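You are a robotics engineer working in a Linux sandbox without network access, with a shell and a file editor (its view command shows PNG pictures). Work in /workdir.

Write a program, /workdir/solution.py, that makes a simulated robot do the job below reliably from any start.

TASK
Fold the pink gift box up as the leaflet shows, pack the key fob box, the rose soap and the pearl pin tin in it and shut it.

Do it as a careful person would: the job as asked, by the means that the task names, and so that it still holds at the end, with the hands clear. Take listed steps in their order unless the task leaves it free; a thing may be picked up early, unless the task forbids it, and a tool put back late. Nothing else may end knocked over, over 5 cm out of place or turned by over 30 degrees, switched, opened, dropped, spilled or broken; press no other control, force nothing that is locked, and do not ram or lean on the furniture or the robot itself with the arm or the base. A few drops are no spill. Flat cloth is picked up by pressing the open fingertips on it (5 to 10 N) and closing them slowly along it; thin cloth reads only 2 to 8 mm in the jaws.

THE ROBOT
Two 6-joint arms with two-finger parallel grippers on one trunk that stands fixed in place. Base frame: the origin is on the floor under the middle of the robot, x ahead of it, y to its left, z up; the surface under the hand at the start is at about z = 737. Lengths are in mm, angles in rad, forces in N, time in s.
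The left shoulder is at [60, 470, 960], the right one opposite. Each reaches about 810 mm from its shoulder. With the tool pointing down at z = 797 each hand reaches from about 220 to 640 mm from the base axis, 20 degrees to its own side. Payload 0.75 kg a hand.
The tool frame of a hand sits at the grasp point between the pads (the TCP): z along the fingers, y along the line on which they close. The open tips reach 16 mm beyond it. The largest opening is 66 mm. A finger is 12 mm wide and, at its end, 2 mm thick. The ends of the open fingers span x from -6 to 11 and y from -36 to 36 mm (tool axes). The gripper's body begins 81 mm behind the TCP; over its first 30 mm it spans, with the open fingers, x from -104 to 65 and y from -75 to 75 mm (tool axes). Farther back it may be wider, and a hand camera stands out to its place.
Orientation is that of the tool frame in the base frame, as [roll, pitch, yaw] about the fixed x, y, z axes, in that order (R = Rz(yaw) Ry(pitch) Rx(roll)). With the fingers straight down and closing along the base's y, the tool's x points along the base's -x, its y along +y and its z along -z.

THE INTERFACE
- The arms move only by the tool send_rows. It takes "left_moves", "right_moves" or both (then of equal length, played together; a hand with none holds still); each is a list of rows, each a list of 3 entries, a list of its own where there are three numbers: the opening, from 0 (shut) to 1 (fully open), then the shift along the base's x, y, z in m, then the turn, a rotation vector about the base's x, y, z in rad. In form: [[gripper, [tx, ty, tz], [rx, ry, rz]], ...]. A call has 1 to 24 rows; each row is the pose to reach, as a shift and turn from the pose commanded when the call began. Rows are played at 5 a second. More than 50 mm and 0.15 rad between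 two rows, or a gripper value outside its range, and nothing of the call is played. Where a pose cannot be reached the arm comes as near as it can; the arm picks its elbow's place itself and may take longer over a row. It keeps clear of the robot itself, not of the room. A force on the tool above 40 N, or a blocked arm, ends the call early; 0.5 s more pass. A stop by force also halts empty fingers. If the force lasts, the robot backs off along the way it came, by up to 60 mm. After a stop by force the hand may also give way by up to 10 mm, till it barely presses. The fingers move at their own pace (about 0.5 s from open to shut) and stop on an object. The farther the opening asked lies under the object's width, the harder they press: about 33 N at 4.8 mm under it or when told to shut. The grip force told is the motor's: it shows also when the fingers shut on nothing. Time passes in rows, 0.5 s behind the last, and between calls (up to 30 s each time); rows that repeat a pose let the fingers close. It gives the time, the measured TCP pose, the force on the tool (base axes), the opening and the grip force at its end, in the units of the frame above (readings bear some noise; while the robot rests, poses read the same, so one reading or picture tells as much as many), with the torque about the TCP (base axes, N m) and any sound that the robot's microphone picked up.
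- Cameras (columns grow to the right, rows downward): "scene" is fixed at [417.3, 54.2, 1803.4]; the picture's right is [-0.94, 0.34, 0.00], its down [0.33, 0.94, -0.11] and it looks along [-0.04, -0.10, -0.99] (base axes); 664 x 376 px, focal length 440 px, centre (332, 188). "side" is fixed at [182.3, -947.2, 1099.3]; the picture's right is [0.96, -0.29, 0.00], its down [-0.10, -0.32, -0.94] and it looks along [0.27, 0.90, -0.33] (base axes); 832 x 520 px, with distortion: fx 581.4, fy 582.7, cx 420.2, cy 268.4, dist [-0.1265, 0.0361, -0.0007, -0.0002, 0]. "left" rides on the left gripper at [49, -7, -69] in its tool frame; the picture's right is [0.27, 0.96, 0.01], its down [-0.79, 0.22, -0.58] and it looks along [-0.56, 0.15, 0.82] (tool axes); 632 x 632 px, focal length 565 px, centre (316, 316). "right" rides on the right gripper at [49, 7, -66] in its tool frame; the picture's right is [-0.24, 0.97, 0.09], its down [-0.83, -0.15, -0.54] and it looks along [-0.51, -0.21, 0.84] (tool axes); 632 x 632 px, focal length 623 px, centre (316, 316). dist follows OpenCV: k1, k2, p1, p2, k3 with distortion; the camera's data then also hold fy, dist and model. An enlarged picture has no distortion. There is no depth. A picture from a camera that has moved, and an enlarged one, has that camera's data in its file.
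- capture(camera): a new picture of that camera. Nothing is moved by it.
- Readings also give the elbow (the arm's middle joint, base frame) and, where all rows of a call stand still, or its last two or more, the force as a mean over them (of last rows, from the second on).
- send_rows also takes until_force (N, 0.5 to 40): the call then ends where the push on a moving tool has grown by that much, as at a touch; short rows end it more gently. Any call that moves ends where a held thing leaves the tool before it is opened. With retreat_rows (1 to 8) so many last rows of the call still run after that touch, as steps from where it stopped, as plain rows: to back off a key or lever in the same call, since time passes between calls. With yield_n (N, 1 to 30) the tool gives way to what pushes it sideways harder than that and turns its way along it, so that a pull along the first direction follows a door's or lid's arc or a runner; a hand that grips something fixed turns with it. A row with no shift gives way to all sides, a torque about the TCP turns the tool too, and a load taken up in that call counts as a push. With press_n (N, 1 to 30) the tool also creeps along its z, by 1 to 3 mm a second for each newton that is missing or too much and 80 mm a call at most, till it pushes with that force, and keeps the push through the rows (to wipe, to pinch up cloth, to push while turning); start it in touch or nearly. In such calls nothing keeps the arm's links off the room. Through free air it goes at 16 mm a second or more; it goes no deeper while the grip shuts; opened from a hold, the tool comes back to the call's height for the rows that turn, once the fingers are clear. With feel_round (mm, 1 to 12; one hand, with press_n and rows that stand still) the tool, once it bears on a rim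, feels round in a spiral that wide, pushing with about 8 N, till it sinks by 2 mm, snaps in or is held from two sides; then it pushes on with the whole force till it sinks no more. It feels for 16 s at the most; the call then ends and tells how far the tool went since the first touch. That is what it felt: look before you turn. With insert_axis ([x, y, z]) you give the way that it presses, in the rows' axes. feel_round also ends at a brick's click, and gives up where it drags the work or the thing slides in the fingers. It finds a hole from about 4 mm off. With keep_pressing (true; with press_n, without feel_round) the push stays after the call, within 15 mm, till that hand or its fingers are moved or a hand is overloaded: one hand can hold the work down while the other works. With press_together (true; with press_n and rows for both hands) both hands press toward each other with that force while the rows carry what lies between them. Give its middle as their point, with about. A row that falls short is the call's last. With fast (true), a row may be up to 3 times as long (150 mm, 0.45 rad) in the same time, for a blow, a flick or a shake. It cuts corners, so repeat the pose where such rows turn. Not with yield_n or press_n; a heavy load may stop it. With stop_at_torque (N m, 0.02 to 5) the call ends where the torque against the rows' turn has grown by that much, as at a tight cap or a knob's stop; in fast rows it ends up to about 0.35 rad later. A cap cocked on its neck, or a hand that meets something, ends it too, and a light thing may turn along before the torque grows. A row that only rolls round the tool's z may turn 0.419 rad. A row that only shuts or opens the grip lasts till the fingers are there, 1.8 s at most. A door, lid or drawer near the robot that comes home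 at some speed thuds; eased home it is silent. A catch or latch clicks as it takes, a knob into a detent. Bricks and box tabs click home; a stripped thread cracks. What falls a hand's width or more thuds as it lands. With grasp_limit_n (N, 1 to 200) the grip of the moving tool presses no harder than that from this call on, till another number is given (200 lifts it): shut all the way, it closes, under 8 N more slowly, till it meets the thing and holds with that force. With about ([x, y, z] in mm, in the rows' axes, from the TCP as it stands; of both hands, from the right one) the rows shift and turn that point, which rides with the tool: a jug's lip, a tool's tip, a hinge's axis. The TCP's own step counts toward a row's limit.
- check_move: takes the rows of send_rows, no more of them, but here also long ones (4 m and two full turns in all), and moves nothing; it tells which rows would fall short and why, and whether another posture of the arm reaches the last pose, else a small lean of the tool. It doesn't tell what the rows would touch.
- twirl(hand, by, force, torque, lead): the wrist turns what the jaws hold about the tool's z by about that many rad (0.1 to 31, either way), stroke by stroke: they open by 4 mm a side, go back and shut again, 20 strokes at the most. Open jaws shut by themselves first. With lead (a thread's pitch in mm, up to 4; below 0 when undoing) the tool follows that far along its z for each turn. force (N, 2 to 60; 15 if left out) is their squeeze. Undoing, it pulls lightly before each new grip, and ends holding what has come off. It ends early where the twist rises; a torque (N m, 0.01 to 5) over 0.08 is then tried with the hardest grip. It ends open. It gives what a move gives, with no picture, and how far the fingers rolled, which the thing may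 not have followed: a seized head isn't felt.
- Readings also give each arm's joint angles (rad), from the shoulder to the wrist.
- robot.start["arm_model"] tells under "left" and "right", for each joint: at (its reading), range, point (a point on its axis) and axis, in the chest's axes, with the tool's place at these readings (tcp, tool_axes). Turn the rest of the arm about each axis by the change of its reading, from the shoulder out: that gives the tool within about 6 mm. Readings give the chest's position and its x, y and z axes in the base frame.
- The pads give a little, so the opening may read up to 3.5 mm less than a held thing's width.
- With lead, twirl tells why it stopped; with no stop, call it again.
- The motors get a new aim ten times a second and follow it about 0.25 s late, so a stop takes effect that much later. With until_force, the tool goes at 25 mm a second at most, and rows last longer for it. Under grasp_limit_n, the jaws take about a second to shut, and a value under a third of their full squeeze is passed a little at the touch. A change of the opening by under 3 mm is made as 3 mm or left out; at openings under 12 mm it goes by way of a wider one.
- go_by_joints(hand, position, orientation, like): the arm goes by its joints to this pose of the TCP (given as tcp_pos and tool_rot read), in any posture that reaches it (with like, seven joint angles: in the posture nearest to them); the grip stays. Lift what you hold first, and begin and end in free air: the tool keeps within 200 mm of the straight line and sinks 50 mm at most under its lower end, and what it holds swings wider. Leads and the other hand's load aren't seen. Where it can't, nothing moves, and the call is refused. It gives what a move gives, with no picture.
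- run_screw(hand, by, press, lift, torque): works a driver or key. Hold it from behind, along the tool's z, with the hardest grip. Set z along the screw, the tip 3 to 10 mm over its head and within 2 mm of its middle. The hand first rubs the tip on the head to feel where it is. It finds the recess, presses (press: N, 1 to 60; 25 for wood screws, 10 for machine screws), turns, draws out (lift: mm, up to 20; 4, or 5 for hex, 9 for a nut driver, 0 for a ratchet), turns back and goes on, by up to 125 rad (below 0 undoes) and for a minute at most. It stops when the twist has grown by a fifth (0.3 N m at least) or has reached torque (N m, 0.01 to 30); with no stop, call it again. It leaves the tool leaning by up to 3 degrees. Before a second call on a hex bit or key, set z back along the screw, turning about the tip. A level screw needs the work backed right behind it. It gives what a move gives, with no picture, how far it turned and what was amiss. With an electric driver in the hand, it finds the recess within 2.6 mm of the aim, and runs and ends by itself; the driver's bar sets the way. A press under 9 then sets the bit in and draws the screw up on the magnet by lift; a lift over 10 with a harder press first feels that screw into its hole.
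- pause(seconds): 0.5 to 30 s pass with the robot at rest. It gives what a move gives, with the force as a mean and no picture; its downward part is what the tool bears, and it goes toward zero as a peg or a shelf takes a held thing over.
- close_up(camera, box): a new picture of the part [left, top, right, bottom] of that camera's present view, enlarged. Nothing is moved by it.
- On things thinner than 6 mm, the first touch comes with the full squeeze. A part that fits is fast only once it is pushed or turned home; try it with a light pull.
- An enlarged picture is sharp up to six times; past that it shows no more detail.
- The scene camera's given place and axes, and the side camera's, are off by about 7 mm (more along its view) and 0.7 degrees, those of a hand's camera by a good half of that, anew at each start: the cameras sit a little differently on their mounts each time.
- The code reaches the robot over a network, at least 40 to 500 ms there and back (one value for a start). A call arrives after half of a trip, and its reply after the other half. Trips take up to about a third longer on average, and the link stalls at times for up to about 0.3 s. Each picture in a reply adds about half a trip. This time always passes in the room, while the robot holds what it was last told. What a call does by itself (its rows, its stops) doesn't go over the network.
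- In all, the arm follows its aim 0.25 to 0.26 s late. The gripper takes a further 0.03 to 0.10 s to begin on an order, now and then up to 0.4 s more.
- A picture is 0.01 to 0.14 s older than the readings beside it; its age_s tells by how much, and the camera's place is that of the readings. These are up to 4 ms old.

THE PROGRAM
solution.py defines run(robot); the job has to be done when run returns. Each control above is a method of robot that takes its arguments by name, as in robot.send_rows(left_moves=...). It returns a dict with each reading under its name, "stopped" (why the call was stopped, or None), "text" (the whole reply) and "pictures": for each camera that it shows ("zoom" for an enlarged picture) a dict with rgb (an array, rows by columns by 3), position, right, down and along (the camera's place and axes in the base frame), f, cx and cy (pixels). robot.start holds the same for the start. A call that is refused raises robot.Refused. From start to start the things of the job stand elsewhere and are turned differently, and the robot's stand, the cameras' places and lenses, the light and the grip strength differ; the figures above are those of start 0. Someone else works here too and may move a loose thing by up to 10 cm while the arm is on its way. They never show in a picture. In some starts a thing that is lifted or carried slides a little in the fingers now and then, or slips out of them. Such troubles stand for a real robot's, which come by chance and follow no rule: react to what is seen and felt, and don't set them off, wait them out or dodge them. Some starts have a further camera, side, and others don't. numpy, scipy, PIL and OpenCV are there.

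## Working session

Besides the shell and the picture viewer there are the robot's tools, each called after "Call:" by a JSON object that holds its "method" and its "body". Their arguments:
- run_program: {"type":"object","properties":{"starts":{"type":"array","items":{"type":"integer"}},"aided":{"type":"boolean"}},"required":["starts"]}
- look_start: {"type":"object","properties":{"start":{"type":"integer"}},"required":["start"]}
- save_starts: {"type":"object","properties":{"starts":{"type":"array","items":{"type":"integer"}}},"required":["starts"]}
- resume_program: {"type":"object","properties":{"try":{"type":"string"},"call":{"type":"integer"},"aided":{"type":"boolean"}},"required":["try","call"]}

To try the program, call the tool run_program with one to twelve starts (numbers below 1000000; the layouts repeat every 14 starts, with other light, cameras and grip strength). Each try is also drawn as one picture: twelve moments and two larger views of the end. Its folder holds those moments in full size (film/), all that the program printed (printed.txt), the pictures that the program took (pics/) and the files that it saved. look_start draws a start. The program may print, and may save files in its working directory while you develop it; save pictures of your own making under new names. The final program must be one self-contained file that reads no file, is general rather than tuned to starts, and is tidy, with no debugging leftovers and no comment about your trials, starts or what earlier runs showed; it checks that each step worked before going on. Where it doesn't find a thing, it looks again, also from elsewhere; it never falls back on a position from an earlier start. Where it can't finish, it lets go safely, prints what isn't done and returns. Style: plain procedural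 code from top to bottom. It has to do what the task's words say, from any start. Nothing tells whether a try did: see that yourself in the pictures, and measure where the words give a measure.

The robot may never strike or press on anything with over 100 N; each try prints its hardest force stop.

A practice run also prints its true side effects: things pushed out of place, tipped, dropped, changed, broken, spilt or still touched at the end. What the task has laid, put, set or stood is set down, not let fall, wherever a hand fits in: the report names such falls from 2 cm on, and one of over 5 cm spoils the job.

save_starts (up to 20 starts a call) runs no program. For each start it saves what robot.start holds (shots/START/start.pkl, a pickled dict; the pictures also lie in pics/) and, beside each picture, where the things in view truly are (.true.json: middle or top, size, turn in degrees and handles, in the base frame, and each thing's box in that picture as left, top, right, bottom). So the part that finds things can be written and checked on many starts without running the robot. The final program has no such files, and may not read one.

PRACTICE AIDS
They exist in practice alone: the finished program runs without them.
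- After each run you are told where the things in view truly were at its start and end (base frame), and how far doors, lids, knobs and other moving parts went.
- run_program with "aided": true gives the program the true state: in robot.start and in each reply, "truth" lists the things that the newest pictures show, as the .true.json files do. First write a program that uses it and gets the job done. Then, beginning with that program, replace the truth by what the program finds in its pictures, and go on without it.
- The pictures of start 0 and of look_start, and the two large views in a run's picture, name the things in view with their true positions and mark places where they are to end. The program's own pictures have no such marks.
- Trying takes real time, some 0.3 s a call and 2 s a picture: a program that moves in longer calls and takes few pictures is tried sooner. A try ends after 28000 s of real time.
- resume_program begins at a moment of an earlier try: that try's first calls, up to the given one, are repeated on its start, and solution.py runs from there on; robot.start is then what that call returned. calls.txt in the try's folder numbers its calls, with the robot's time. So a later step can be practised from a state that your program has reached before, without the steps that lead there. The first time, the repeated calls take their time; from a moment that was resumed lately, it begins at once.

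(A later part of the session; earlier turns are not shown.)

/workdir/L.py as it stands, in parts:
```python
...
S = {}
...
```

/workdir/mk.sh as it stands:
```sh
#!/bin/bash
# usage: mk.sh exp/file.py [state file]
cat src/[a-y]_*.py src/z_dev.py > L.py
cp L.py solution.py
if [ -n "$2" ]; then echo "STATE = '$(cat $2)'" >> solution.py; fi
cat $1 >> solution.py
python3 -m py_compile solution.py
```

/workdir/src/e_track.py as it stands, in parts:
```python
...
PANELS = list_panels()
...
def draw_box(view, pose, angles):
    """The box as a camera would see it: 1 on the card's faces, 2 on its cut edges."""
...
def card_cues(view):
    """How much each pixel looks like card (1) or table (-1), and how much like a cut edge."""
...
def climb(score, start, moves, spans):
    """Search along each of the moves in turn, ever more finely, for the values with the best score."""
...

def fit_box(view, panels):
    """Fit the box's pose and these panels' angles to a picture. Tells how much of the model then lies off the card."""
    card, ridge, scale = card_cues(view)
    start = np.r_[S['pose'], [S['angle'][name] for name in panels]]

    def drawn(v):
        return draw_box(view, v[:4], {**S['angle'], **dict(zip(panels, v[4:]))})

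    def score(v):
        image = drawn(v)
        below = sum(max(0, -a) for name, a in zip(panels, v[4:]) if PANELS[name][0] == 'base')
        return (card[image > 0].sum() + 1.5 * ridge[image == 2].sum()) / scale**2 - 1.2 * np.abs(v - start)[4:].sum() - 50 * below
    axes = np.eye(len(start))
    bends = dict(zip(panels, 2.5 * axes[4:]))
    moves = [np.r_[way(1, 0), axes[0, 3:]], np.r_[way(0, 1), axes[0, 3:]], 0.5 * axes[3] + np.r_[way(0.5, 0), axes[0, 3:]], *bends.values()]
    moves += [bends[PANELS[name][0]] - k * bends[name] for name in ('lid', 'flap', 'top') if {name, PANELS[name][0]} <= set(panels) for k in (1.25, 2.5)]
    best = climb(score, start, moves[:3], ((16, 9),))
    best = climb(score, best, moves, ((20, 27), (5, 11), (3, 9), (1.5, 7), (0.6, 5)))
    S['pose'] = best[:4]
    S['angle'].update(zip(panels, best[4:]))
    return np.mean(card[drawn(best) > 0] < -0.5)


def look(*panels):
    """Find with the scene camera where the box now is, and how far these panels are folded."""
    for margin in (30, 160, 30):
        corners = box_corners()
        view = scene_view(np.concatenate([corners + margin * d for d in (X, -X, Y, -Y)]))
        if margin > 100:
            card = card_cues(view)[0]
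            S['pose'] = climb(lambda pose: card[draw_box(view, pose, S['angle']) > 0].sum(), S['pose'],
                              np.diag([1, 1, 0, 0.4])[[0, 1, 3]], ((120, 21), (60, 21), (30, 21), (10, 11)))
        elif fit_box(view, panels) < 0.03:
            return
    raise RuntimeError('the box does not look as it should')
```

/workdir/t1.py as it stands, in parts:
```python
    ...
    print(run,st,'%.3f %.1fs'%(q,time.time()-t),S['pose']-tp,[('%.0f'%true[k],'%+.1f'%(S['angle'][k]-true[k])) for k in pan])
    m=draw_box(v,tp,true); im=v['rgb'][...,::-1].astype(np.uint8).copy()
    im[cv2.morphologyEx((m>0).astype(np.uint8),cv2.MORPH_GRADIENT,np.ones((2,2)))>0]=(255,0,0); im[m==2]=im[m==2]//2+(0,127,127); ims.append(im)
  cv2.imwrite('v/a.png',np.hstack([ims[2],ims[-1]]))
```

```bash
cd /workdir && cat src/f_fold.py src/g_lid.py
```

```text
# ---------------------------------------------------------------- folding

def width(h):
    return S['reply'][h + '_gripper_width']


def friction(h, tip, R):
    """How much the joints' friction adds to the force that a hand reads when it presses down."""
    return np.abs(tip_joints(h, tip + Z, R) - tip_joints(h, tip, R)) @ (SLACK * STIFFNESS) * 1000


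def easy_axes(h, places, across=None):
    """Axes, as upright as the reach allows, in which a hand gets to all these places."""
    out = heading(h, np.mean(places, axis=0))
    choices = []
    for lean in np.arange(0, 1.01, 0.1):
        for x in [-out] if across is None else [cross(across, Z), cross(Z, across)]:
            R = frame(lean * out - Z, x)
            choices.append((max(strain(h, p, R) for p in places) + lean / 2, R))
    return min(choices, key=lambda c: c[0])[1]


def hover(h, tip, R, grip, height=90):
    """Bring the fingers to a height over a place, rising first if they are low."""
    level = max(tip[2] + height, S['pose'][2] + 90)
    if aim(h)[0][2] < level - 15:
        move(h, np.r_[aim(h)[0][:2], level])
    swing({h: (np.r_[tip[:2], level], R)}, grip)


def slide_blank(goal, spots):
    """Press on the flat blank with both hands and draw it to another pose."""
    change = goal - S['pose']
    change[3] = (change[3] + 180) % 360 - 180
    steps = np.linspace(0, 1, 3 + int(max(np.linalg.norm(change[:2]) / 6, abs(change[3]) / 2)))
    paths = {h: [at(*spots[h], CARD, pose=S['pose'] + t * change) for t in steps] for h in HANDS}
    for h, path in paths.items():
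        hover(h, path[0], easy_axes(h, path), 0)
        move(h, path[0] + 12 * Z)
    together(**{h: [paths[h][0], to(force=-7 * Z)] for h in HANDS})
    together(150, **{h: [to(p, force=-7 * Z) for p in paths[h]] for h in HANDS})
    together(**{h: [to(), tip_now(h) + 10 * Z] for h in HANDS})
    S['pose'] = goal


def rocking_axes(h, hinge, out, leans):
    """Axes of a hand that straddles a crease, tilted along it as little as the reach allows."""
    crease = cross(out, Z)
    choices = []
    for tilt in np.radians(np.arange(-30, 31, 5)):
        for x in (crease, -crease):
            R = frame(np.sin(tilt) * crease - np.cos(tilt) * Z, x)
            worst = max(strain(h, hinge + turn(crease, a) @ (25 * out), turn(crease, a) @ R) for a in leans)
            choices.append((2 * worst**2 + abs(tilt) + 0.3 * (x @ heading(h, hinge)), R))
    return min(choices, key=lambda c: c[0])[1]


def raise_flap(h, hinge, out, length, R, resting=0):
    """Raise a flap with one hand, crease it past upright, and end holding it upright.

    One finger stands on the card inside the crease, the other squeezes the flap's cut edge, and the
    hand rocks on the first. Each rock leaves the flap resting higher, till the fingers shut on its faces."""
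    crease, press = cross(out, Z), min(18, 25 - friction(h, hinge, R))
    hinge = foot = hinge + (CARD + 5 * abs(R[2, 0])) * Z

    def rocked(a, gap, force, grip=None, height=0):
        return to(foot + height * Z + turn(crease, a) @ out * gap / 2, turn(crease, a) @ R, grip, -force * Z)

    def drift(a):
        return out * ((tip_now(h) - foot) @ out - width(h) / 2 * np.cos(np.radians(a)))
    for stroke in range(9):
        reach = length * np.cos(np.radians(resting))
        foot, force = hinge - min(61 - reach, 16) * out, press if resting < 15 else min(press, 13)
        if stroke == 0:
            hover(h, *rocked(-2, OPENING, 0)[:2], 1)
            move(h, rocked(-2, OPENING, 0, height=25))
        move(h, rocked(-2, OPENING, 0, height=9))
        if resting > 31:
            break
        push(h, rocked(-2, OPENING, 0), rocked(-2, OPENING, force))
        push(h, rocked(-2, OPENING - 4, force, (reach - 12) / OPENING), rest=5, grasp_limit_n=14)
        tr('shut %.0f' % resting + G(h), h)  # DEV
        foot = foot + drift(0)
        inside, before, last = width(h) + 1 - reach, resting, 0
        while last < 40 and width(h) > reach - 8 and inside > 1:
            last += 8.4
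            push(h, *[rocked(a, width(h) - 4, force - a / 12) for a in np.linspace(last - 7, last, 4)], grasp_limit_n=14 + last / 100)
            if width(h) > reach - 8 or before > 20:
                resting = max(resting, 0.55 * (last + before) - 3, 32 * (width(h) < reach - 8))
        tr('rocked %d' % last + G(h), h)  # DEV
        foot = foot + drift(last)
        hinge = foot + max(inside - 2, -4) * out
        push(h, rocked(last, width(h), 5), rocked(last, OPENING, 5, 1), *[rocked(a, OPENING, 5) for a in np.arange(last, -2, -5)],
             rocked(-2, OPENING, 0, height=9))
    else:
        raise RuntimeError('the flap slips from the fingers')
    push(h, rocked(-2, OPENING, 0), *[rocked(-2, gap + 6, 6, gap / OPENING) for gap in np.linspace(60, 0, 10)], rest=3, grasp_limit_n=25)
    tr('pinch' + G(h), h)  # DEV
    if width(h) > 12:
        raise RuntimeError('the flap does not come up')
    foot = foot + drift(0)
    push(h, *[rocked(a, CARD, 1) for a in range(0, 40, 3)], grasp_limit_n=200)
    tr('over' + G(h), h)  # DEV
    push(h, *[rocked(a, CARD, 0) for a in np.linspace(39, -5, 8)])


def let_go(h, opening=0.7, rise=75):
    push(h, to(grip=opening), to(), to(), aim(h)[0] + rise * Z, speed=120, grasp_limit_n=200)


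def hold_down(h, place, across, force=10, opening=1.0, lean=20):
    """Press the card on the table with both fingertips of a hand."""
    out = heading(h, place)
    crease = cross(across, Z)
    R = easy_across(h, place, across, lean)
    tip = place + 5 * abs(R[2, 0]) * Z
    hover(h, tip, R, opening)
    move(h, tip + 12 * Z)
    push(h, tip, to(force=-force * Z))


def easy_across(h, place, across, lean=20):
    along = cross(across, Z)
    along = along * np.sign(along @ heading(h, place))
    choices = []
    for tilt in np.radians(np.arange(0, 41, 5)):
        R = frame(np.sin(tilt) * along - np.cos(tilt) * Z, along)
        choices.append((2 * strain(h, place, R)**2 + abs(tilt - np.radians(lean)) + 0.0, R))
        R = frame(np.sin(tilt) * along - np.cos(tilt) * Z, -along)
        choices.append((2 * strain(h, place, R)**2 + abs(tilt - np.radians(lean)) + 0.2, R))
    return min(choices, key=lambda c: c[0])[1]


def fold_ear(h, sx, sy, first, angle=160):
    """Pinch an ear from above and twist it round its crease into the box."""
    hinge, spin = at(86.5 * sx, 78.3 * sy, 35), sx * sy
    choices = []
    for lean in np.arange(0, 0.4, 0.05):
        for flip in (1, -1):
            tilt = turn(cross(heading(h, hinge), Z), np.degrees(lean))
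            R = frame(-Z, way(0, sy * flip))
            path = [(hinge + turn(Z, spin * a) @ way(0, 36 * sy), tilt @ turn(Z, spin * a) @ R) for a in np.linspace(first, angle, 25)]
            choices.append((2 * max(strain(h, *p) for p in path[::3])**2 + 2 * lean + max(np.abs(np.diff([tip_joints(h, *p)[5] for p in path]))), path))
    path = min(choices, key=lambda c: c[0])[1]
    tip, R = path[0]
    qs(h, *path[0]); qs(h, *path[-1])  # DEV
    hover(h, tip, R, 0.6, height=60)
    move(h, tip)
    push(h, to(grip=0), rest=3, grasp_limit_n=200)
    push(h, *[to(*p) for p in path[1:]], speed=100)
    tr('twisted' + G(h), h)  # DEV
    push(h, *[to(*p) for p in path[:14:-1]], speed=100)
    let_go(h, 0.5, 60)


def polar(r, a):
    return r * np.array([np.cos(np.radians(a)), np.sin(np.radians(a))])


def press_over(h, hinge, out, length, R, angle):
    """Push a standing flap right over and press it down, so that it springs back only to upright."""
    def finger(a, r):
        x, z = polar(r, a) + polar(2.5, a - 90)
        return hinge + x * out + (z + 1.5) * Z
    start = hinge + (length * 0.5 + 25) * out + (length - 22) * Z
    hover(h, start, R, 0, height=55)
    move(h, start)
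    push(h, *[finger(a, length - 12) for a in (65, 85, 105)])
    for a in [115, 125, 135] + list(np.arange(141, angle + 1, 4)):
        move(h, finger(a, length - 7), speed=50)
        tr('%d %s' % (a, effort(h).round()), h)  # DEV
        if np.linalg.norm(S['reply'][h + '_contact_force']) > 31:
            break
    relax(h)
    push(h, *[finger(a, length - 9) for a in (145, 130, 110, 90, 75)], finger(75, length - 9) + 40 * Z, speed=100)


def roll_front(h, R):
    """Push the front wall up, and roll its inner wall over the ears till the tabs are in their slots."""
    crease = cross(way(0, -1), Z)

    def finger(place, lean, gap, force=0):
        tilt = turn(crease, lean)
        return to(at(0, *place) + tilt @ way(0, -gap / 2), tilt @ R, gap / OPENING, -force * Z)

    def on_wall(wall, r):
        return [-81.6, 1.5] + polar(r, 180 - wall)

    def on_inner(wall, slope, r=40):
        return on_wall(wall, 59) + polar(r, slope) + polar(2, slope + 90)
    push(h, *[finger(on_wall(a, 59) + [0, 5], a / 5, 0) for a in range(0, 66, 8)])
    tr('lifted', h)  # DEV
    push(h, to(grip=0.6), to(), finger([-115, 110], 0, 40), finger([-150, 110], -25, 0), finger([-160, 20], -33, 0), speed=120)
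    tr('free', h); side(at(0, -100, 40))  # DEV
    push(h, *[finger(on_wall(a, 46), -33, 0) for a in range(22, 95, 10)])
    tr('up', h)  # DEV
    push(h, finger(on_wall(55, 46), -33, 0), finger(on_wall(33, 50), -33, 0), finger(on_wall(33, 75), -30, 0), finger(on_inner(35, 90), -25, 0), speed=100)
    hold_down(OTHER[h], at(0, 100, CARD), way(1, 0), 8, 0.2, 30)
    S['pose'] = true_pose(); tr('rest')  # DEV
    save('up')  # DEV
    for group in (((45, 70, -25, 0), (60, 42, -20, 10), (70, 18, -15, 35), (77, 0, -10, 60)), ((81, -20, -10, 58), (82, -35, -8, 52)), ((85, -50, -4, 41), (87, -65, 0, 28)), ((90, -80, 4, 14),)):
        push(h, *[finger(on_inner(wall, slope), lean, gap, 5 * (slope < 20)) for wall, slope, lean, gap in group])
        tr('roll' + G(h), h); side(at(0, -100, 40))  # DEV
    push(h, to(grip=0, force=-5 * Z), rest=4)
    tr('pinch' + G(h), h)  # DEV

# ---------------------------------------------------------------- the lid

def lid_pose(back, lid, flap, r):
    """Pose of fingers that hold the lid's flap from its free edge, r from its crease."""
    y, z = [81.7, 1.5] + polar(52.9, back) + polar(152.6, back + lid) + polar(r, back + lid + flap)
    return at(0, y, z), frame(-way(0, *polar(1, back + lid + flap)), way(1, 0))


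def steps(*marks, size=8):
    """Rows of angles that lead through the marks in small steps."""
    return [row for a, b in zip(marks, marks[1:]) for row in np.linspace(a, b, 2 + int(np.abs(np.subtract(a, b)).max() / size))[1:]]


def carry_flap(h, change, *marks):
    push(h, *[to(p, R @ change) for p, R in [lid_pose(*m, 20) for m in steps(*marks)]], speed=120, rest=8)


def raise_lid(h):
    """Tip the tray till the lid is off the table, take the lid by its flap, and crease the back wall and the lid."""
    tip, R = aim(OTHER[h])
    push(OTHER[h], to(tip + 6 * Z, turn(way(1, 0), 16) @ R))
    change = easiest(h, [lid_pose(*m, 20) for m in steps((14, 0, 21), (35, 0, 0), (95, 0, 0), (45, 60, 0), size=15)])
    leaning = lid_pose(35, 0, 0, 20)[1] @ change

    def under(angle, r):
        return at(0, *([81.7, 1.5] + polar(r, angle) + polar(OPENING / 2, 125)))
    hover(h, under(10, 285), leaning, 1, height=60)
    move(h, under(10, 285))
    move(h, under(13, 225))
    side(at(0, 200, 80), 200); tr('scoop')  # DEV
    push(OTHER[h], to(tip, R), to(force=-12 * Z))
    push(h, *[under(angle, 225) for angle in (20, 27, 35)], speed=100)
    push(h, to(lid_pose(36, 0, 0, 20)[0], grip=0), rest=4, speed=100)
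    tr('pinch' + G(h), h)  # DEV
    carry_flap(h, change, (36, 0, 0), (98, 0, 0))
    tr('up', h)  # DEV
    carry_flap(h, change, (98, 0, 0), (45, 60, 0))
    tr('lid', h)  # DEV
    carry_flap(h, change, (45, 60, 0), (47, 30, 0))
    let_go(h, 1, 60)


def wing_frame(sx, back, lid, s=117):
    """A point of a wing's crease, and the directions along the lid, outward, and to the lid's inside."""
    along = way(0, *polar(1, back + lid))
    return at(82.1 * sx, *([81.7, 1.5] + polar(52.9, back))) + s * along, along, way(sx, 0), way(0, *polar(1, back + lid + 90))


def twist_wing(h, sx, back, lid):
    hinge, along, out, inward = wing_frame(sx, back, lid, 123)
    spokes = [polar(1, a) @ [out, inward] for a in np.linspace(0, 160, 21)]
    poses = [(hinge + 33 * spoke, frame(-along, spoke)) for spoke in spokes]
    change = easiest(h, poses[::2], (-20, -15, -10), -20)
    path = [to(p, R @ change) for p, R in poses]
    qs(h, *path[0][:2]); qs(h, *path[-1][:2]); print(change[:, 2])  # DEV
    hover(h, path[0][0] + 35 * along, path[0][1], 1, height=40)
    move(h, path[0][0] + 35 * along)
    move(h, path[0])
    push(h, to(grip=0), rest=3)
    tr('pinch' + G(h), h)  # DEV
    push(h, *path[1:], speed=100, rest=10)
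    side(hinge, 150); tr('twisted' + G(h), h)  # DEV
    push(h, *path[:10:-1], speed=100)
    push(h, to(grip=0.4), to(), to(), aim(h)[0] + 30 * along + 5 * out, aim(h)[0] + 30 * along + 50 * out, speed=100)


def squeeze_wing(h, sx, back, lid):
    def straddle(angle, r, forward, away=0):
        hinge, along, out, inward = wing_frame(sx, back + forward, lid + forward, 119)
        behind, on_wing = np.array([-r, -1.5]), polar(r, angle) + polar(1.5, angle - 90)
        tip = hinge + ((behind + on_wing) / 2 - polar(away, 112)) @ [out, inward]
        _, along, out, inward = wing_frame(sx, back + 4, lid + 4)
        across = on_wing - behind
        return tip, frame(-along, across[0] * inward - across[1] * out), min(1, np.linalg.norm(across) / OPENING)
    poses = [straddle(74, 41, 0, away) for away in (70, 20)]
    poses += [straddle(angle, r, 4) for angle, r in ((74, 41), (85, 38), (100, 36), (115, 35), (135, 35), (150, 35), (167, 35))]
    change = easiest(h, [p[:2] for p in poses], (0, 5, 10, 15), 15)
    path = [to(p, R @ change, grip) for p, R, grip in poses]
    qs(h, *path[0][:2]); qs(h, *path[2][:2]); print(change[:, 2])  # DEV
    _, along, out, inward = wing_frame(sx, back, lid)
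    move(h, aim(h)[0] - 80 * inward, to(path[0][0] + 20 * Z, *path[0][1:3]))
    move(h, *path[:3])
    side(path[2][0], 150); tr('astride' + G(h), h)  # DEV
    push(h, *path[3:6])
    tr('half' + G(h), h)  # DEV
    push(h, *path[6:], rest=8)
    side(path[2][0], 150); tr('squeezed' + G(h), h)  # DEV
    push(h, *path[::-1], speed=100)


def fold_flap(h, back, lid, flap):
    marks = (back, lid, flap), (32, 8, 45), (30, 6, 95)
    change = easiest(h, [lid_pose(*m, 20) for m in steps(*marks, size=15)])
    tip, R = lid_pose(*marks[0], 62)
    hover(h, tip, R @ change, 1, height=0)
    move(h, lid_pose(*marks[0], 20)[0])
    push(h, to(grip=0), rest=3)
    tr('pinch' + G(h), h)  # DEV
    carry_flap(h, change, *marks)
    qs(h, *aim(h)); side(at(0, 150, 100), 170); tr('flap' + G(h), h)  # DEV
    carry_flap(h, change, marks[-1], (40, 20, 55))
    push(h, to(grip=0.7), to(), to(), lid_pose(40, 20, 55, 70)[0], speed=100)
```

```bash
cd /workdir && cat src/h_pack.py src/i_shut.py; for e in e18 e23 e20 e25 e27 e29 e31 e32; do echo "#### $e"; cat exp/$e.py; done
```

```text
# ---------------------------------------------------------------- moving the gifts

# For each gift: its place in the box (toward the robot, toward the lid) and the ways it may lie there.
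PLACES = {'key fob box': (34, 4, (90, 270)), 'rose soap': (-36, -24, (0, 180)), 'pearl pin tin': (-32, 40, (90, 270))}


def near_side():
    """Sign of the box's x on the side toward the robot."""
    return -np.sign(way(1, 0)[0])


def grip_axes(yaw):
    """Axes of upright fingers that close across a thing which lies along this yaw."""
    return frame(-Z, turn(Z, yaw) @ X)


def plan_carry(gift, place, yaws):
    """The hand and its axes, at the gift and at its new place, that strain the least."""
    choices = []
    for h in HANDS:
        for first in np.arange(0, 180, 15) if gift['round'] else [gift['yaw']]:
            for last in yaws:
                poses = [(p + z * Z, grip_axes(yaw)) for p, yaw in ((gift['place'], first), (place, last)) for z in (5, 95)]
                for change in [turn(Y, tilt) @ turn(Z, roll) for tilt in range(-40, 41, 10) for roll in (0, 180)]:
                    worst = max(strain(h, p, R @ change) for p, R in poses)
                    rolled = max(abs(tip_joints(h, p, R @ change)[5]) for p, R in poses[::2])
                    choices.append((2 * worst**2 + abs(change[0, 2]) + rolled / 10, worst, h, poses[0][1] @ change, poses[2][1] @ change))
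    return min(choices, key=lambda c: c[0])[1:]


def carry(gift, place, yaws):
    _, h, first, last = plan_carry(gift, place, yaws)
    lift = (4 + 5 * abs(first[2, 0])) * Z
    hover(h, gift['place'] + lift, first, 1)
    move(h, gift['place'] + lift + 25 * Z)
    move(h, gift['place'] + lift, speed=60)
    push(h, to(grip=0), rest=6, grasp_limit_n=14)
    held = width(h)
    tr('held' + G(h), h)  # DEV
    hover(h, place + lift, last, 0)
    move(h, place + lift + 35 * Z)
    move(h, place + lift + 8 * Z, speed=60)
    push(h, place + lift - Z, to(force=-2 * Z), speed=30)
    tr('down' + G(h), h)  # DEV
    push(h, to(grip=min(1, (held + 9) / OPENING)), to(), to(), place + 95 * Z, speed=100, grasp_limit_n=200)
    park(h)

# ---------------------------------------------------------------- shutting

def leaning(degrees):
    """Axes of fingers that close along the box and lean toward the lid's side by so much."""
    return frame(-way(0, *polar(1, 90 - degrees)), way(1, 0))


def on_lid(back, lid, s):
    return [81.7, 1.5] + polar(52.9, back) + polar(s, back + lid) + polar(2.5, back + lid - 90)


def on_flap(gape, flap, r=28):
    return [81.7, 54.4] + polar(152.6, 180 - gape) + polar(r, 180 - gape + flap) + polar(2.5, 90 - gape + flap)


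def shut_lid(front, rear, back, lid, flap):
    def behind(back, lid, lean, gap, away=0):
        return at(0, *on_lid(back, lid, 45) + polar(gap / 2, -lean) + [away, 0]), leaning(lean), gap / OPENING
    poses = [behind(back, lid, 45, 30, 45)] + [behind(*row) for row in steps((back, lid, 45, 30), (70, 33, 45, 50), (88, 45, 42, 64), (90, 65, 35, 52))]
    poses += [behind(90, 68, 33, 51), behind(90, 76, 26, 49)]
    change = easiest(rear, [p[:2] for p in poses])
    path = [to(p, R @ change, grip) for p, R, grip in poses]
    for p in path[::3]: qs(rear, *p[:2])  # DEV
    stop = at(0, -85, 32)
    change = easiest(front, [(stop, leaning(-45)), (at(0, -85, 120), leaning(-28)), (at(0, -55, 56), leaning(-10))])
    for p in [(stop, leaning(-45) @ change), (at(0, -85, 120), leaning(-28) @ change)]: qs(front, *p)  # DEV
    hover(front, at(0, -100, 32), leaning(-45) @ change, 0, height=60)
    move(front, at(0, -100, 32), stop)
    hover(rear, path[0][0] + way(0, 45), *path[0][1:3], height=160)
    move(rear, path[0][0] + way(0, 45, 80), path[0])
    side(at(0, 60, 90), 170); tr('behind', rear)  # DEV
    push(rear, *path[1:7], speed=80)
    side(at(0, 60, 90), 170); tr('half', rear)  # DEV
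    push(rear, *path[7:-2], speed=60)
    side(at(0, 0, 70), 150); tr('over', rear, front)  # DEV
    above = at(0, *on_flap(25, flap))
    move(front, at(0, -130, 45), to(at(0, -135, 130), leaning(-28) @ change), above + 25 * Z)
    side(at(0, 0, 70), 150); tr('above', rear, front); save('above')  # DEV
    move(front, above + 12 * Z)
    push(front, *[at(0, *on_flap(*row)) for row in steps((27, flap), (25, flap + 8), (24, 80))], speed=40)
    for angle in (92, 102, 106, 106):
        together(40, HANDS, **{front: [at(0, *on_flap(23.5, angle))], rear: [path[-3]]})
        side(at(0, 0, 70), 150); tr('folded', rear, front)  # DEV
    together(25, **{front: [at(0, *on_flap(*row)) for row in ((19, 106), (13.5, 102))], rear: path[-2:]})
    side(at(0, 0, 70), 150); tr('tucked', rear, front)  # DEV
    relax(front)
    relax(rear)
    together(60, **{front: [at(0, -90, 70), to(at(0, -85, 115), leaning(-15) @ change), at(0, -52, 110)], rear: [to()]})
    side(at(0, 0, 70), 150); tr('released', rear, front)  # DEV
    push(front, at(0, -55, 56), to(force=-10 * Z), speed=30, rest=5)
    side(at(0, 0, 70), 150); tr('pressed', rear, front)  # DEV
    together(100, **{front: [at(0, -70, 130)], rear: [aim(rear)[0] + way(0, 30, 70)]})

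#### e18
def run(robot):
    restore(robot)
    top(r=300)
    for h, x, y in (('right', 86.5, 30), ('right', -86.5, 45)):
        out = way(np.sign(x), 0)
        R = rocking_axes(h, at(x, y), out, (-3, 20, 45))
        print('FLAP', x, y, 'tilt', np.degrees(np.arcsin(R[2, 0])).round())
        raise_flap(h, at(x, y), out, 53, R)
        p = true_pose()
        push(h, aim(h)[0] + [370 - p[0], -10 - p[1], 0])
        let_go(h)
        top(r=300); tr('done'); S['pose'] = true_pose()
    park('right'); top(r=300); tr('end'); print(S['pose']); save('sides')
#### e23
def run(robot):
    restore(robot)
    for k in ('left back ear', 'right back ear', 'right lid wing'): SHORT.pop(k)
    top(r=250)
    hold_down('left', at(0, -115, CARD), way(1, 0), 14, 0.55)
    for sx, angle in ((1, 165), (-1, 165)):
        hinge, out = at(86.5 * sx, 25), way(sx, 0)
        R = easy_across('right', hinge, out, 15)
        press_over('right', hinge, out, 53, R, angle)
        tr('done'); S['pose'] = true_pose()
    let_go('left', 0.55)
    park(*HANDS)
    top(r=250); tr('end'); S['pose'] = true_pose(); print(S['pose']); save('sides')
#### e20
def run(robot):
    restore(robot)
    SHORT.pop('right lid wing')
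    for h, sy, y, angle in (('left', -1, 130, 160), ('right', 1, -120, 160)):
        hold_down(OTHER[h], at(0, y, CARD), way(1, 0), 8)
        for sx in (1, -1):
            fold_ear(h, sx, sy, -20, angle)
            tr('done'); S['pose'] = true_pose()
        let_go(OTHER[h], 1)
        park(*HANDS)
    top(r=200); side(); tr('end'); print(S['pose']); save('ears')
    for k in ('left back ear', 'right back ear'): SHORT.pop(k)
    h, hinge, out = 'left', at(0, -141.2), way(0, -1)
    hold_down('right', at(0, 110, CARD), way(1, 0), 10, 1, 30)
    R = rocking_axes(h, hinge, out, (-3, 20, 42))
    raise_flap(h, hinge, out, 51.3, R)
    tr('curled'); S['pose'] = true_pose(); save('curled')
#### e25
def run(robot):
    restore(robot)
    for k in ('left back ear', 'right back ear', 'right lid wing', 'left side', 'left front ear'): SHORT.pop(k)
    h, hinge, out = 'left', at(0, -81.6, 30), way(0, -1)
    crease = cross(way(0, -1), Z)
    R = rocking_axes(h, at(0, -141.2), out, (-3, 20, 42))

    def both(outer, inner, force=0):
        d = np.subtract(inner, outer)
        return to(at(0, *np.add(inner, outer) / 2), turn(crease, -np.degrees(np.arctan2(d[1], d[0]))) @ R, min(1, np.linalg.norm(d) / OPENING), -force * Z)

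    def on_wall(wall, r):
        return [-81.6, 1.5] + polar(r, 180 - wall)

    def straddle(o):
        return both(o, o + polar(46, 52))
    for aa in ((0, 8, 16, 24, 32), (40, 48, 56, 64)):
        push(h, *[to(at(0, *on_wall(a, 57) + [0, 4]), turn(crease, a / 5) @ R) for a in aa])
        tr('lifted', h)
    R = rocking_axes(h, hinge, out, (-52, -25, 5))
    push(h, to(grip=0.6), to(), at(0, -125, 115), speed=120)
    move(h, straddle(np.array([-185, 90])), straddle(np.array([-170, 22])))
    tr('rest'); save('rest')
    push(h, *[straddle(on_wall(w, 42) - polar(2, 90 - w)) for w in (25, 37, 50, 65, 78, 89)])
    tr('up' + G(h), h)
    for o, i in (((-89, 42), (-51, 70)), ((-95, 48), (-50, 61)), ((-95, 46), (-50, 53)), ((-93, 40), (-52, 45)),
                 ((-91, 36), (-53, 41)), ((-90, 33), (-55, 37)), ((-89, 30), (-57, 33)), ((-88, 27), (-60, 29)), ((-86, 22), (-66, 23))):
        move(h, both(o, i), speed=50)
        tr('roll' + G(h) + str(effort(h).round()), h)
        if effort(h)[2] < -20: side(at(0, -100, 40)); return
    side(at(0, -100, 40))
    relax(h)
    push(h, both((-78.4, 20), (-78.3, 20)), rest=4)
    tr('pinch' + G(h), h); side(at(0, -100, 40)); save('pinched')
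    push(h, to(force=-10 * Z))
    tr('down' + G(h), h)
    let_go(h, 0.5); tr('free')
    let_go('right', 0.2)
    park(*HANDS)
    side(); top(r=250); tr('end'); S['pose'] = true_pose(); print(S['pose']); save('front')
#### e27
def run(robot):
    restore(robot)
    for k in ('left back ear', 'left side', 'left front ear', 'right side', 'right front ear'): SHORT.pop(k)
    h = 'left'
    push(h, to(force=-6 * Z), rest=6)
    let_go('right', 1)
    S['pose'] = true_pose()
    p = at(70, local(tip_now(h))[1] + 2.5, 59); Rr = frame(way(-0.35, -0.5, -1), way(0, -1))
    swing({'right': (p + way(10, 60, 40), Rr)}, 0); move('right', p + 20 * Z); move('right', p + 6 * Z)
    push(h, to(grip=0), rest=4, grasp_limit_n=7)
    for z in (-3, -5, -5, -5, -5, -5, -5, -5, -5, -5, -5, -5):
        move('right', p + z * Z, speed=50)
        if 'click' in S['reply']['text']: break
        if S['reply']['right_contact_force'][2] > 18:
            push('right', to(), rest=12)
            tr('press' + G(h), 'right')
        if 'click' in S['reply']['text']: break
    relax('right'); push('right', p + way(10, 40, 50))
    push(h, to(grip=0, force=-8 * Z), rest=3, grasp_limit_n=200)
    park('right'); tr('clicked'); S['pose'] = true_pose(); save('clicked')
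    for k in ('front wall', 'wall top', 'inner wall'): SHORT.pop(k)
    tip, R = aim(h)
    push(h, to(tip + 8 * Z, turn(way(1, 0), 5) @ R)); tr('tilted', h)
    marks = steps((35, 0, 0), (92, 0, 0), (40, 80, 0), (48, 45, 0))
    change = easiest('right', [lid_pose(*m, 22) for m in marks[::2]] + [lid_pose(3, 0, 32, 22)])
    R0 = lid_pose(35, 0, 0, 22)[1] @ change
    def under(b, r):
        return at(0, *([81.7, 1.5] + polar(r, b) + polar(25, 125)))
    hover('right', under(2, 275), R0, 50 / OPENING)
    qs('right', under(2, 275), R0)
    move('right', under(2, 275)); move('right', under(2, 230)); side(at(0, 200, 80), 200)
    together(100, left=[to(tip, R), to(force=-12 * Z)], right=[under(6, 230)])
    push('right', *[under(b, 230) for b in (12, 18, 24, 30, 35)], speed=100); tr('35', h, 'right')
    push('right', to(lid_pose(37, 0, 0, 22)[0], R0, 0), rest=4); tr('pinch' + G('right'), 'right')
    for a, b in (((37, 0, 0), (92, 0, 0)), ((92, 0, 0), (40, 80, 0)), ((40, 80, 0), (48, 45, 0))):
        push('right', *[to(p, Q @ change) for p, Q in [lid_pose(*m, 22) for m in steps(a, b)]], speed=120, rest=8)
        tr(str(b) + G('right'), 'right'); qs('right', *aim('right')); side(at(0, 100, 120), 200)
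    let_go('right', 1, 60); park('right'); side(at(0, 100, 120), 200); top(); tr('end'); S['pose'] = true_pose(); save('lidup')
#### e29
def run(robot):
    restore(robot)
    for k in ('left back ear', 'right back ear', 'left side', 'left front ear', 'right side', 'right front ear', 'front wall', 'wall top', 'inner wall'): SHORT.pop(k)
    push('left', to(), aim('left')[0] + [-10, 45, 0], speed=100)
    top(r=300); S['pose'] = true_pose()
    raise_lid('right')
    park('right')
    push('left', to(), aim('left')[0] + [-15, -60, 0], to(force=-12 * Z), speed=100)
    top(r=250); tr('raised'); S['pose'] = true_pose(); save('lidup')
    for sx in (1, -1):
        twist_wing('right', sx, T['back wall']['now'], T['lid']['now'])
        tr('free')
        squeeze_wing('right', sx, T['back wall']['now'], T['lid']['now'])
        move('right', aim('right')[0] + 90 * Z)
        park('right'); top(r=250); tr('done'); S['pose'] = true_pose()
    save('wings')
    fold_flap('right', T['back wall']['now'], T['lid']['now'], T['lid flap']['now'])
    park('right'); top(r=250); tr('done'); S['pose'] = true_pose(); save('flap')
#### e31
def true_gift(name):
    t = T[name]; t0, e0 = S['t0'], S['e0']
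    p = e0[:3] + turn(Z, e0[3] - t0[3]) @ (np.array(t['centre']) - t0[:3])
    return dict(place=np.r_[p[:2], e0[2]], yaw=t['yaw'] + e0[3] - t0[3], round='tin' in name)

def run(robot):
    restore(robot)
    for k in ('left back ear', 'left side', 'left front ear', 'right side', 'right front ear', 'front wall', 'wall top', 'inner wall'): SHORT.pop(k)
    push('left', to(), aim('left')[0] + [5, 50, 0], speed=100)
    let_go('left', 0.5); park('left')
    scene_view(); S['pose'] = true_pose()
    for name, (x, y, yaws) in PLACES.items():
        carry(true_gift(name), at(x * near_side(), y, CARD), S['pose'][3] + np.array(yaws))
    top(r=200); S['pose'] = true_pose(); tr('packed'); save('packed')
    shut_lid('left', 'right', T['back wall']['now'], T['lid']['now'], T['lid flap']['now'])
    park(*HANDS)
    S['robot'].pause(seconds=10)
    side(at(0, 0, 70), 150); top(); tr('end')
#### e32
def run(robot):
    restore(robot)
    for k in ('left back ear', 'left side', 'left front ear', 'right side', 'right front ear', 'front wall', 'wall top', 'inner wall'): SHORT.pop(k)
    shut_lid('left', 'right', T['back wall']['now'], T['lid']['now'], T['lid flap']['now'])
    park(*HANDS)
    S['robot'].pause(seconds=10)
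    side(at(0, 0, 70), 150); top(); tr('end')
```

View /workdir/v/a.png

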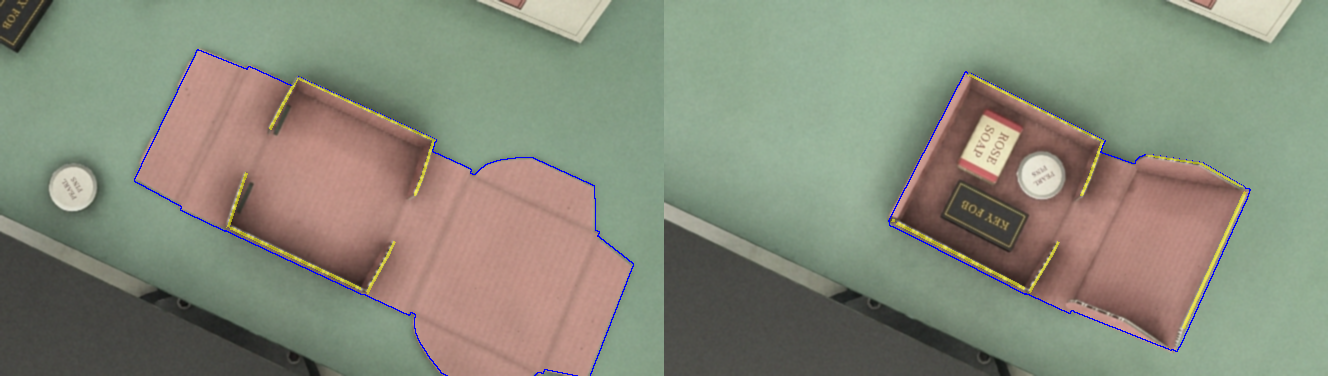

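```bash
cd /workdir && python3 t1.py; cat lay.py; ls shots/0 shots/0/pics; cat shots/0/pics/*scene.true.json | head -120
```

```text
037 sides 0.000 0.5s [ 0.1 -0.   0.  -0.3] [('62', '+1.5'), ('63', '-0.8'), ('0', '-0.5'), ('0', '-0.0'), ('0', '+1.6'), ('-0', '+2.1')]
049 sides 0.000 0.5s [ 0.1 -0.5  0.  -0.3] [('93', '+0.2'), ('90', '+0.5'), ('-37', '-0.9'), ('-37', '-0.3'), ('-26', '-0.6'), ('-25', '-0.3')]
050 ears 0.001 0.5s [ 0.6  0.4  0.  -0.6] [('89', '-0.3'), ('91', '+1.8'), ('84', '+0.0'), ('84', '-1.6'), ('84', '-0.7'), ('86', '-1.0')]
057 lidup 0.054 0.7s [-0.  28.6  0.   0.2] [('30', '-9.5'), ('44', '-0.9'), ('-0', '+8.9'), ('1', '-4.6'), ('1', '-16.5')]
059 lidup 0.010 0.7s [ -0.  -16.    0.   -1.1] [('42', '+21.8'), ('29', '-19.9'), ('-1', '+0.3'), ('1', '+3.7'), ('1', '+3.1')]
060 wings 0.010 0.7s [ -2.2 -38.6   0.   -1.1] [('42', '+51.7'), ('28', '-46.8'), ('-8', '-17.2'), ('91', '+7.7'), ('76', '+8.9')]
062 wings 0.021 0.7s [ 0.6 15.3  0.  -0.1] [('43', '+1.5'), ('30', '-5.6'), ('-7', '-4.2'), ('95', '-14.5'), ('89', '+7.8')]
062 flap 0.011 0.7s [ -1.6 -28.    0.    1. ] [('35', '-2.7'), ('25', '+19.0'), ('49', '-23.8'), ('95', '-11.2'), ('89', '+4.3')]
063 packed 0.082 0.7s [ 1.2 28.1  0.   0.4] [('32', '-6.9'), ('26', '-7.5'), ('49', '+10.6'), ('95', '-13.6'), ('89', '+1.9')]
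from L import *
import json
ims=[]
for s in range(14):
    st=pickle.load(open('shots/%d/start.pkl'%s,'rb'))
    v=view_of(st,'scene')
    step=2.5;corner=(100,-750)
    im=from_above(v,corner,(300,500),step,737)[::-1,::-1].astype(np.uint8).copy()
    px=lambda x,y:(int(499-(y-corner[1])/step),int(299-(x-corner[0])/step))
    pose=np.array([400,-50,737,180]) if s!=9 else np.array([400,50,737,0])
    cv2.polylines(im,[np.array([px(*p[:2]) for p in at(*BLANK.T,pose=pose)])],True,(255,255,0),1)
    cv2.line(im,px(180,-750),px(180,500),(255,0,0),1)
    for t in json.load(open('shots/%d/pics/000_scene.true.json'%s))['things']:
        if 'gift' not in t['name']: cv2.circle(im,px(*t['centre'][:2]),14,(0,255,255),1)
    cv2.putText(im,str(s),(5,22),0,.8,(255,255,0),2)
    ims.append(im)
ims+=[0*im]*2
cv2.imwrite('v/a.png',np.vstack([np.hstack(ims[i:i+4]) for i in range(0,16,4)])[...,::-1])
shots/0:
pics
start.pkl

shots/0/pics:
000_left.json
000_left.png
000_left.true.json
000_right.json
000_right.png
000_right.true.json
000_scene.json
000_scene.png
000_scene.true.json
000_side.json
000_side.png
000_side.true.json
{"time_s": 0.0, "things": [{"name": "pink gift box", "centre": [371.0, -136.0, 738.0], "size": [173.0, 163.0, 3.0], "yaw": 165.0, "tilt": 0, "foot_top_z": [737.0, 740.0], "box": [285, 116, 361, 188]}, {"name": "key fob box", "centre": [333.0, 129.0, 747.0], "size": [88.0, 47.0, 20.0], "yaw": -150.0, "tilt": 0, "foot_top_z": [737.0, 756.0], "box": [356, 229, 395, 259]}, {"name": "pink gift box inside", "top": [371.0, -138.0, 740.0], "size": [146.0, 126.0], "yaw": 165.0}, {"name": "rose soap", "centre": [409.0, 252.0, 747.0], "size": [75.0, 49.0, 20.0], "yaw": 127.0, "tilt": 0, "foot_top_z": [737.0, 757.0], "box": [353, 292, 374, 328]}, {"name": "pearl pin tin", "centre":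 [434.0, 153.0, 746.0], "size": [52.0, 52.0, 18.0], "yaw": -42.0, "tilt": 0, "foot_top_z": [737.0, 755.0], "box": [327, 262, 350, 285]}, {"name": "pink gift box back wall", "centre": [343.0, -241.0, 738.0], "moves": "turns", "axis": [-0.97, 0.26, 0.0], "pivot": [350.0, -215.0, 738.0], "now": -0.0, "shut_open": [90.0, 0.0], "box": [284, 95, 355, 122]}, {"name": "pink gift box left side", "centre": [480.0, -166.0, 738.0], "moves": "turns", "axis": [-0.26, -0.97, 0.0], "pivot": [454.0, -159.0, 738.0], "now": -0.0, "shut_open": [90.0, 0.0], "box": [264, 123, 290, 188]}, {"name": "pink gift box left back ear", "centre": [452.0, -269.0, 738.0], "handles": [[436.0, -289.0, 738.0]], "moves": "turns", "axis": [-0.97, 0.26, 0.0], "pivot": [460.0, -241.0, 738.0], "now": 0.0, "shut_open": [90.0, 0.0], "box": [270, 112, 284, 124]}, {"name": "pink gift box right side", "centre": [262.0, -106.0, 738.0], "moves": "turns", "axis": [0.26, 0.97, 0.0], "pivot": [287.0, -113.0, 738.0], "now": -0.0, "shut_open": [90.0, 0.0], "box": [355, 116, 382, 181]}, {"name": "pink gift box front wall", "centre": [399.0, -32.0, 738.0], "moves": "turns", "axis": [0.97, -0.26, 0.0], "pivot": [392.0, -57.0, 738.0], "now": -0.0, "shut_open": [90.0, 0.0], "box": [289, 182, 363, 210]}, {"name": "pink gift box right back ear", "centre": [234.0, -210.0, 738.0], "handles": [[232.0, -233.0, 738.0]], "moves": "turns", "axis": [-0.97, 0.26, 0.0], "pivot": [241.0, -182.0, 738.0], "now": 0.0, "shut_open": [90.0, 0.0], "box": [354, 93, 376, 117]}, {"name": "pink gift box left front ear", "centre": [508.0, -62.0, 738.0], "handles": [[504.0, -37.0, 738.0]], "moves": "turns", "axis": [0.97, -0.26, 0.0], "pivot": [501.0, -90.0, 738.0], "now": -0.0, "shut_open": [90.0, 0.0], "box": [269, 186, 290, 212]}, {"name": "pink gift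 box wall top", "centre": [407.0, -3.0, 738.0], "moves": "turns", "axis": [0.97, -0.26, 0.0], "pivot": [406.0, -6.0, 738.0], "now": -0.0, "shut_open": [90.0, 0.0], "box": [292, 204, 362, 212]}, {"name": "pink gift box lid", "centre": [316.0, -340.0, 738.0], "moves": "turns", "axis": [-0.97, 0.26, 0.0], "pivot": [336.0, -266.0, 738.0], "now": 0.0, "shut_open": [90.0, 0.0], "box": [281, 40, 352, 97]}, {"name": "pink gift box inner wall", "centre": [415.0, 26.0, 738.0], "handles": [[420.0, 43.0, 738.0]], "moves": "turns", "axis": [0.97, -0.26, 0.0], "pivot": [408.0, 0.0, 738.0], "now": -0.0, "shut_open": [90.0, 0.0], "box": [293, 206, 362, 234]}, {"name": "pink gift box right front ear", "centre": [290.0, -3.0, 738.0], "handles": [[300.0, 18.0, 738.0]], "moves": "turns", "axis": [0.97, -0.26, 0.0], "pivot": [282.0, -31.0, 738.0], "now": -0.0, "shut_open": [90.0, 0.0], "box": [362, 179, 383, 205]}]}
```

```bash
cd /workdir && python3 - <<'E'
import re
s=open('src/e_track.py').read()
a=s.index('def fit_box'); b=s.index('def look')
new='''def settle(differences, start, doubt, blurs):
    """The values near start that make pictures of differences the smallest, as they are blurred less and less."""
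    def misses(v, blur):
        shrink = min(0.5, 1 / blur)
        small = [cv2.resize(image, None, fx=shrink, fy=shrink, interpolation=cv2.INTER_AREA) for image in differences(v)]
        return np.r_[np.ravel([cv2.GaussianBlur(image, (0, 0), blur * shrink) for image in small]) / shrink, 5 * (v - start) / doubt]
    best = np.array(start, float)
    for blur in blurs:
        for _ in range(3):
            steps = np.diag(doubt) * min(0.5, 0.1 * blur)
            slopes = np.array([misses(best + step, blur) - misses(best - step, blur) for step in steps]) / 2
            change = np.linalg.solve(slopes @ slopes.T, slopes @ misses(best, blur)) @ steps
            best = min((best - t * change for t in (0, 0.5, 1, 2, 3)), key=lambda v: np.sum(misses(v, blur)**2))
    return best


def fit_box(view, panels):
    """Fit the box's pose and these panels' angles to a picture. Tells how much of the model then lies off the card."""
    card, ridge, scale = card_cues(view)
    start = np.r_[np.delete(S['pose'], 2), [S['angle'][name] for name in panels]]

    def drawn(v):
        return draw_box(view, np.insert(v[:3], 2, S['pose'][2]), {**S['angle'], **dict(zip(panels, v[3:]))})

    def differences(v):
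        image = drawn(v)
        return [((image > 0) * np.float32(2) - 1) * np.abs(card) - card, (ridge != 0) * ((image == 2) - np.maximum(ridge, 0))]

    def score(v):
        image = drawn(v)
        below = sum(max(0, -a) for name, a in zip(panels, v[3:]) if PANELS[name][0] == 'base')
        return (card[image > 0].sum() + 1.5 * ridge[image == 2].sum()) / scale**2 - 1.2 * np.abs(v - start)[3:].sum() - 50 * below
    doubt = np.r_[8, 8, 4, np.full(len(panels), 10)]
    best = settle(differences, start, doubt, scale * np.array([12, 5]))
    best = climb(score, best, np.eye(len(start))[3:], ((50, 27), (12, 11)))
    best = settle(differences, best, doubt, scale * np.array([3, 1.5]))
    S['pose'] = np.insert(best[:3], 2, S['pose'][2])
    S['angle'].update(zip(panels, best[3:]))
    return np.mean(card[drawn(best) > 0] < -0.5)


'''
open('src/e_track.py','w').write(s[:a]+new+s[b:])
E
./mk.sh exp/e32.py && python3 t1.py
```

```text
037 sides 0.001 0.9s [ 0.8  0.2  0.  -0.4] [('62', '+0.8'), ('63', '+0.1'), ('0', '+0.5'), ('0', '-1.4'), ('0', '+2.8'), ('-0', '+3.0')]
049 sides 0.001 0.9s [ 0.4 -0.   0.  -0.2] [('93', '-0.5'), ('90', '+1.5'), ('-37', '-1.3'), ('-37', '-0.6'), ('-26', '+0.4'), ('-25', '-0.4')]
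050 ears 0.001 1.1s [ 0.2  0.7  0.  -0.5] [('89', '+0.3'), ('91', '+1.5'), ('84', '-0.0'), ('84', '-1.1'), ('84', '-0.4'), ('86', '-1.3')]
057 lidup 0.001 0.8s [ 0.6 -0.   0.  -0.3] [('30', '-1.5'), ('44', '+3.4'), ('-0', '-4.2'), ('1', '-0.9'), ('1', '-2.4')]
059 lidup 0.001 0.7s [-0.2 -0.1  0.  -0.5] [('42', '+3.7'), ('29', '-3.0'), ('-1', '-0.6'), ('1', '-0.9'), ('1', '-3.2')]
060 wings 0.005 0.7s [-0.3 -1.3  0.  -0.6] [('42', '+18.4'), ('28', '-19.0'), ('-8', '-7.3'), ('91', '-7.4'), ('76', '+8.3')]
062 wings 0.003 0.7s [-0.3 -0.6  0.  -1. ] [('43', '+10.5'), ('30', '-9.2'), ('-7', '-10.3'), ('95', '+4.9'), ('89', '+5.8')]
062 flap 0.001 0.7s [-0.5  0.9  0.   0. ] [('35', '+0.8'), ('25', '+1.3'), ('49', '-7.4'), ('95', '-8.6'), ('89', '+1.7')]
063 packed 0.002 0.7s [-0.5  0.1  0.  -0.7] [('32', '+4.5'), ('26', '-3.7'), ('49', '-4.9'), ('95', '+0.6'), ('89', '+2.7')]
```

```bash
cd /workdir && sed -i "s/m=draw_box(v,tp,true); im=/m=draw_box(v,S['pose'],S['angle']); raw=v['rgb'][...,::-1].astype(np.uint8).copy(); im=/; s/ims.append(im)/ims.append(np.hstack([raw,im]))/; s/np.hstack(\[ims\[2\],ims\[-1\]\])/np.vstack([ims[5],ims[7]])/" t1.py && python3 t1.py >/dev/null
```

```text
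(no output)
```

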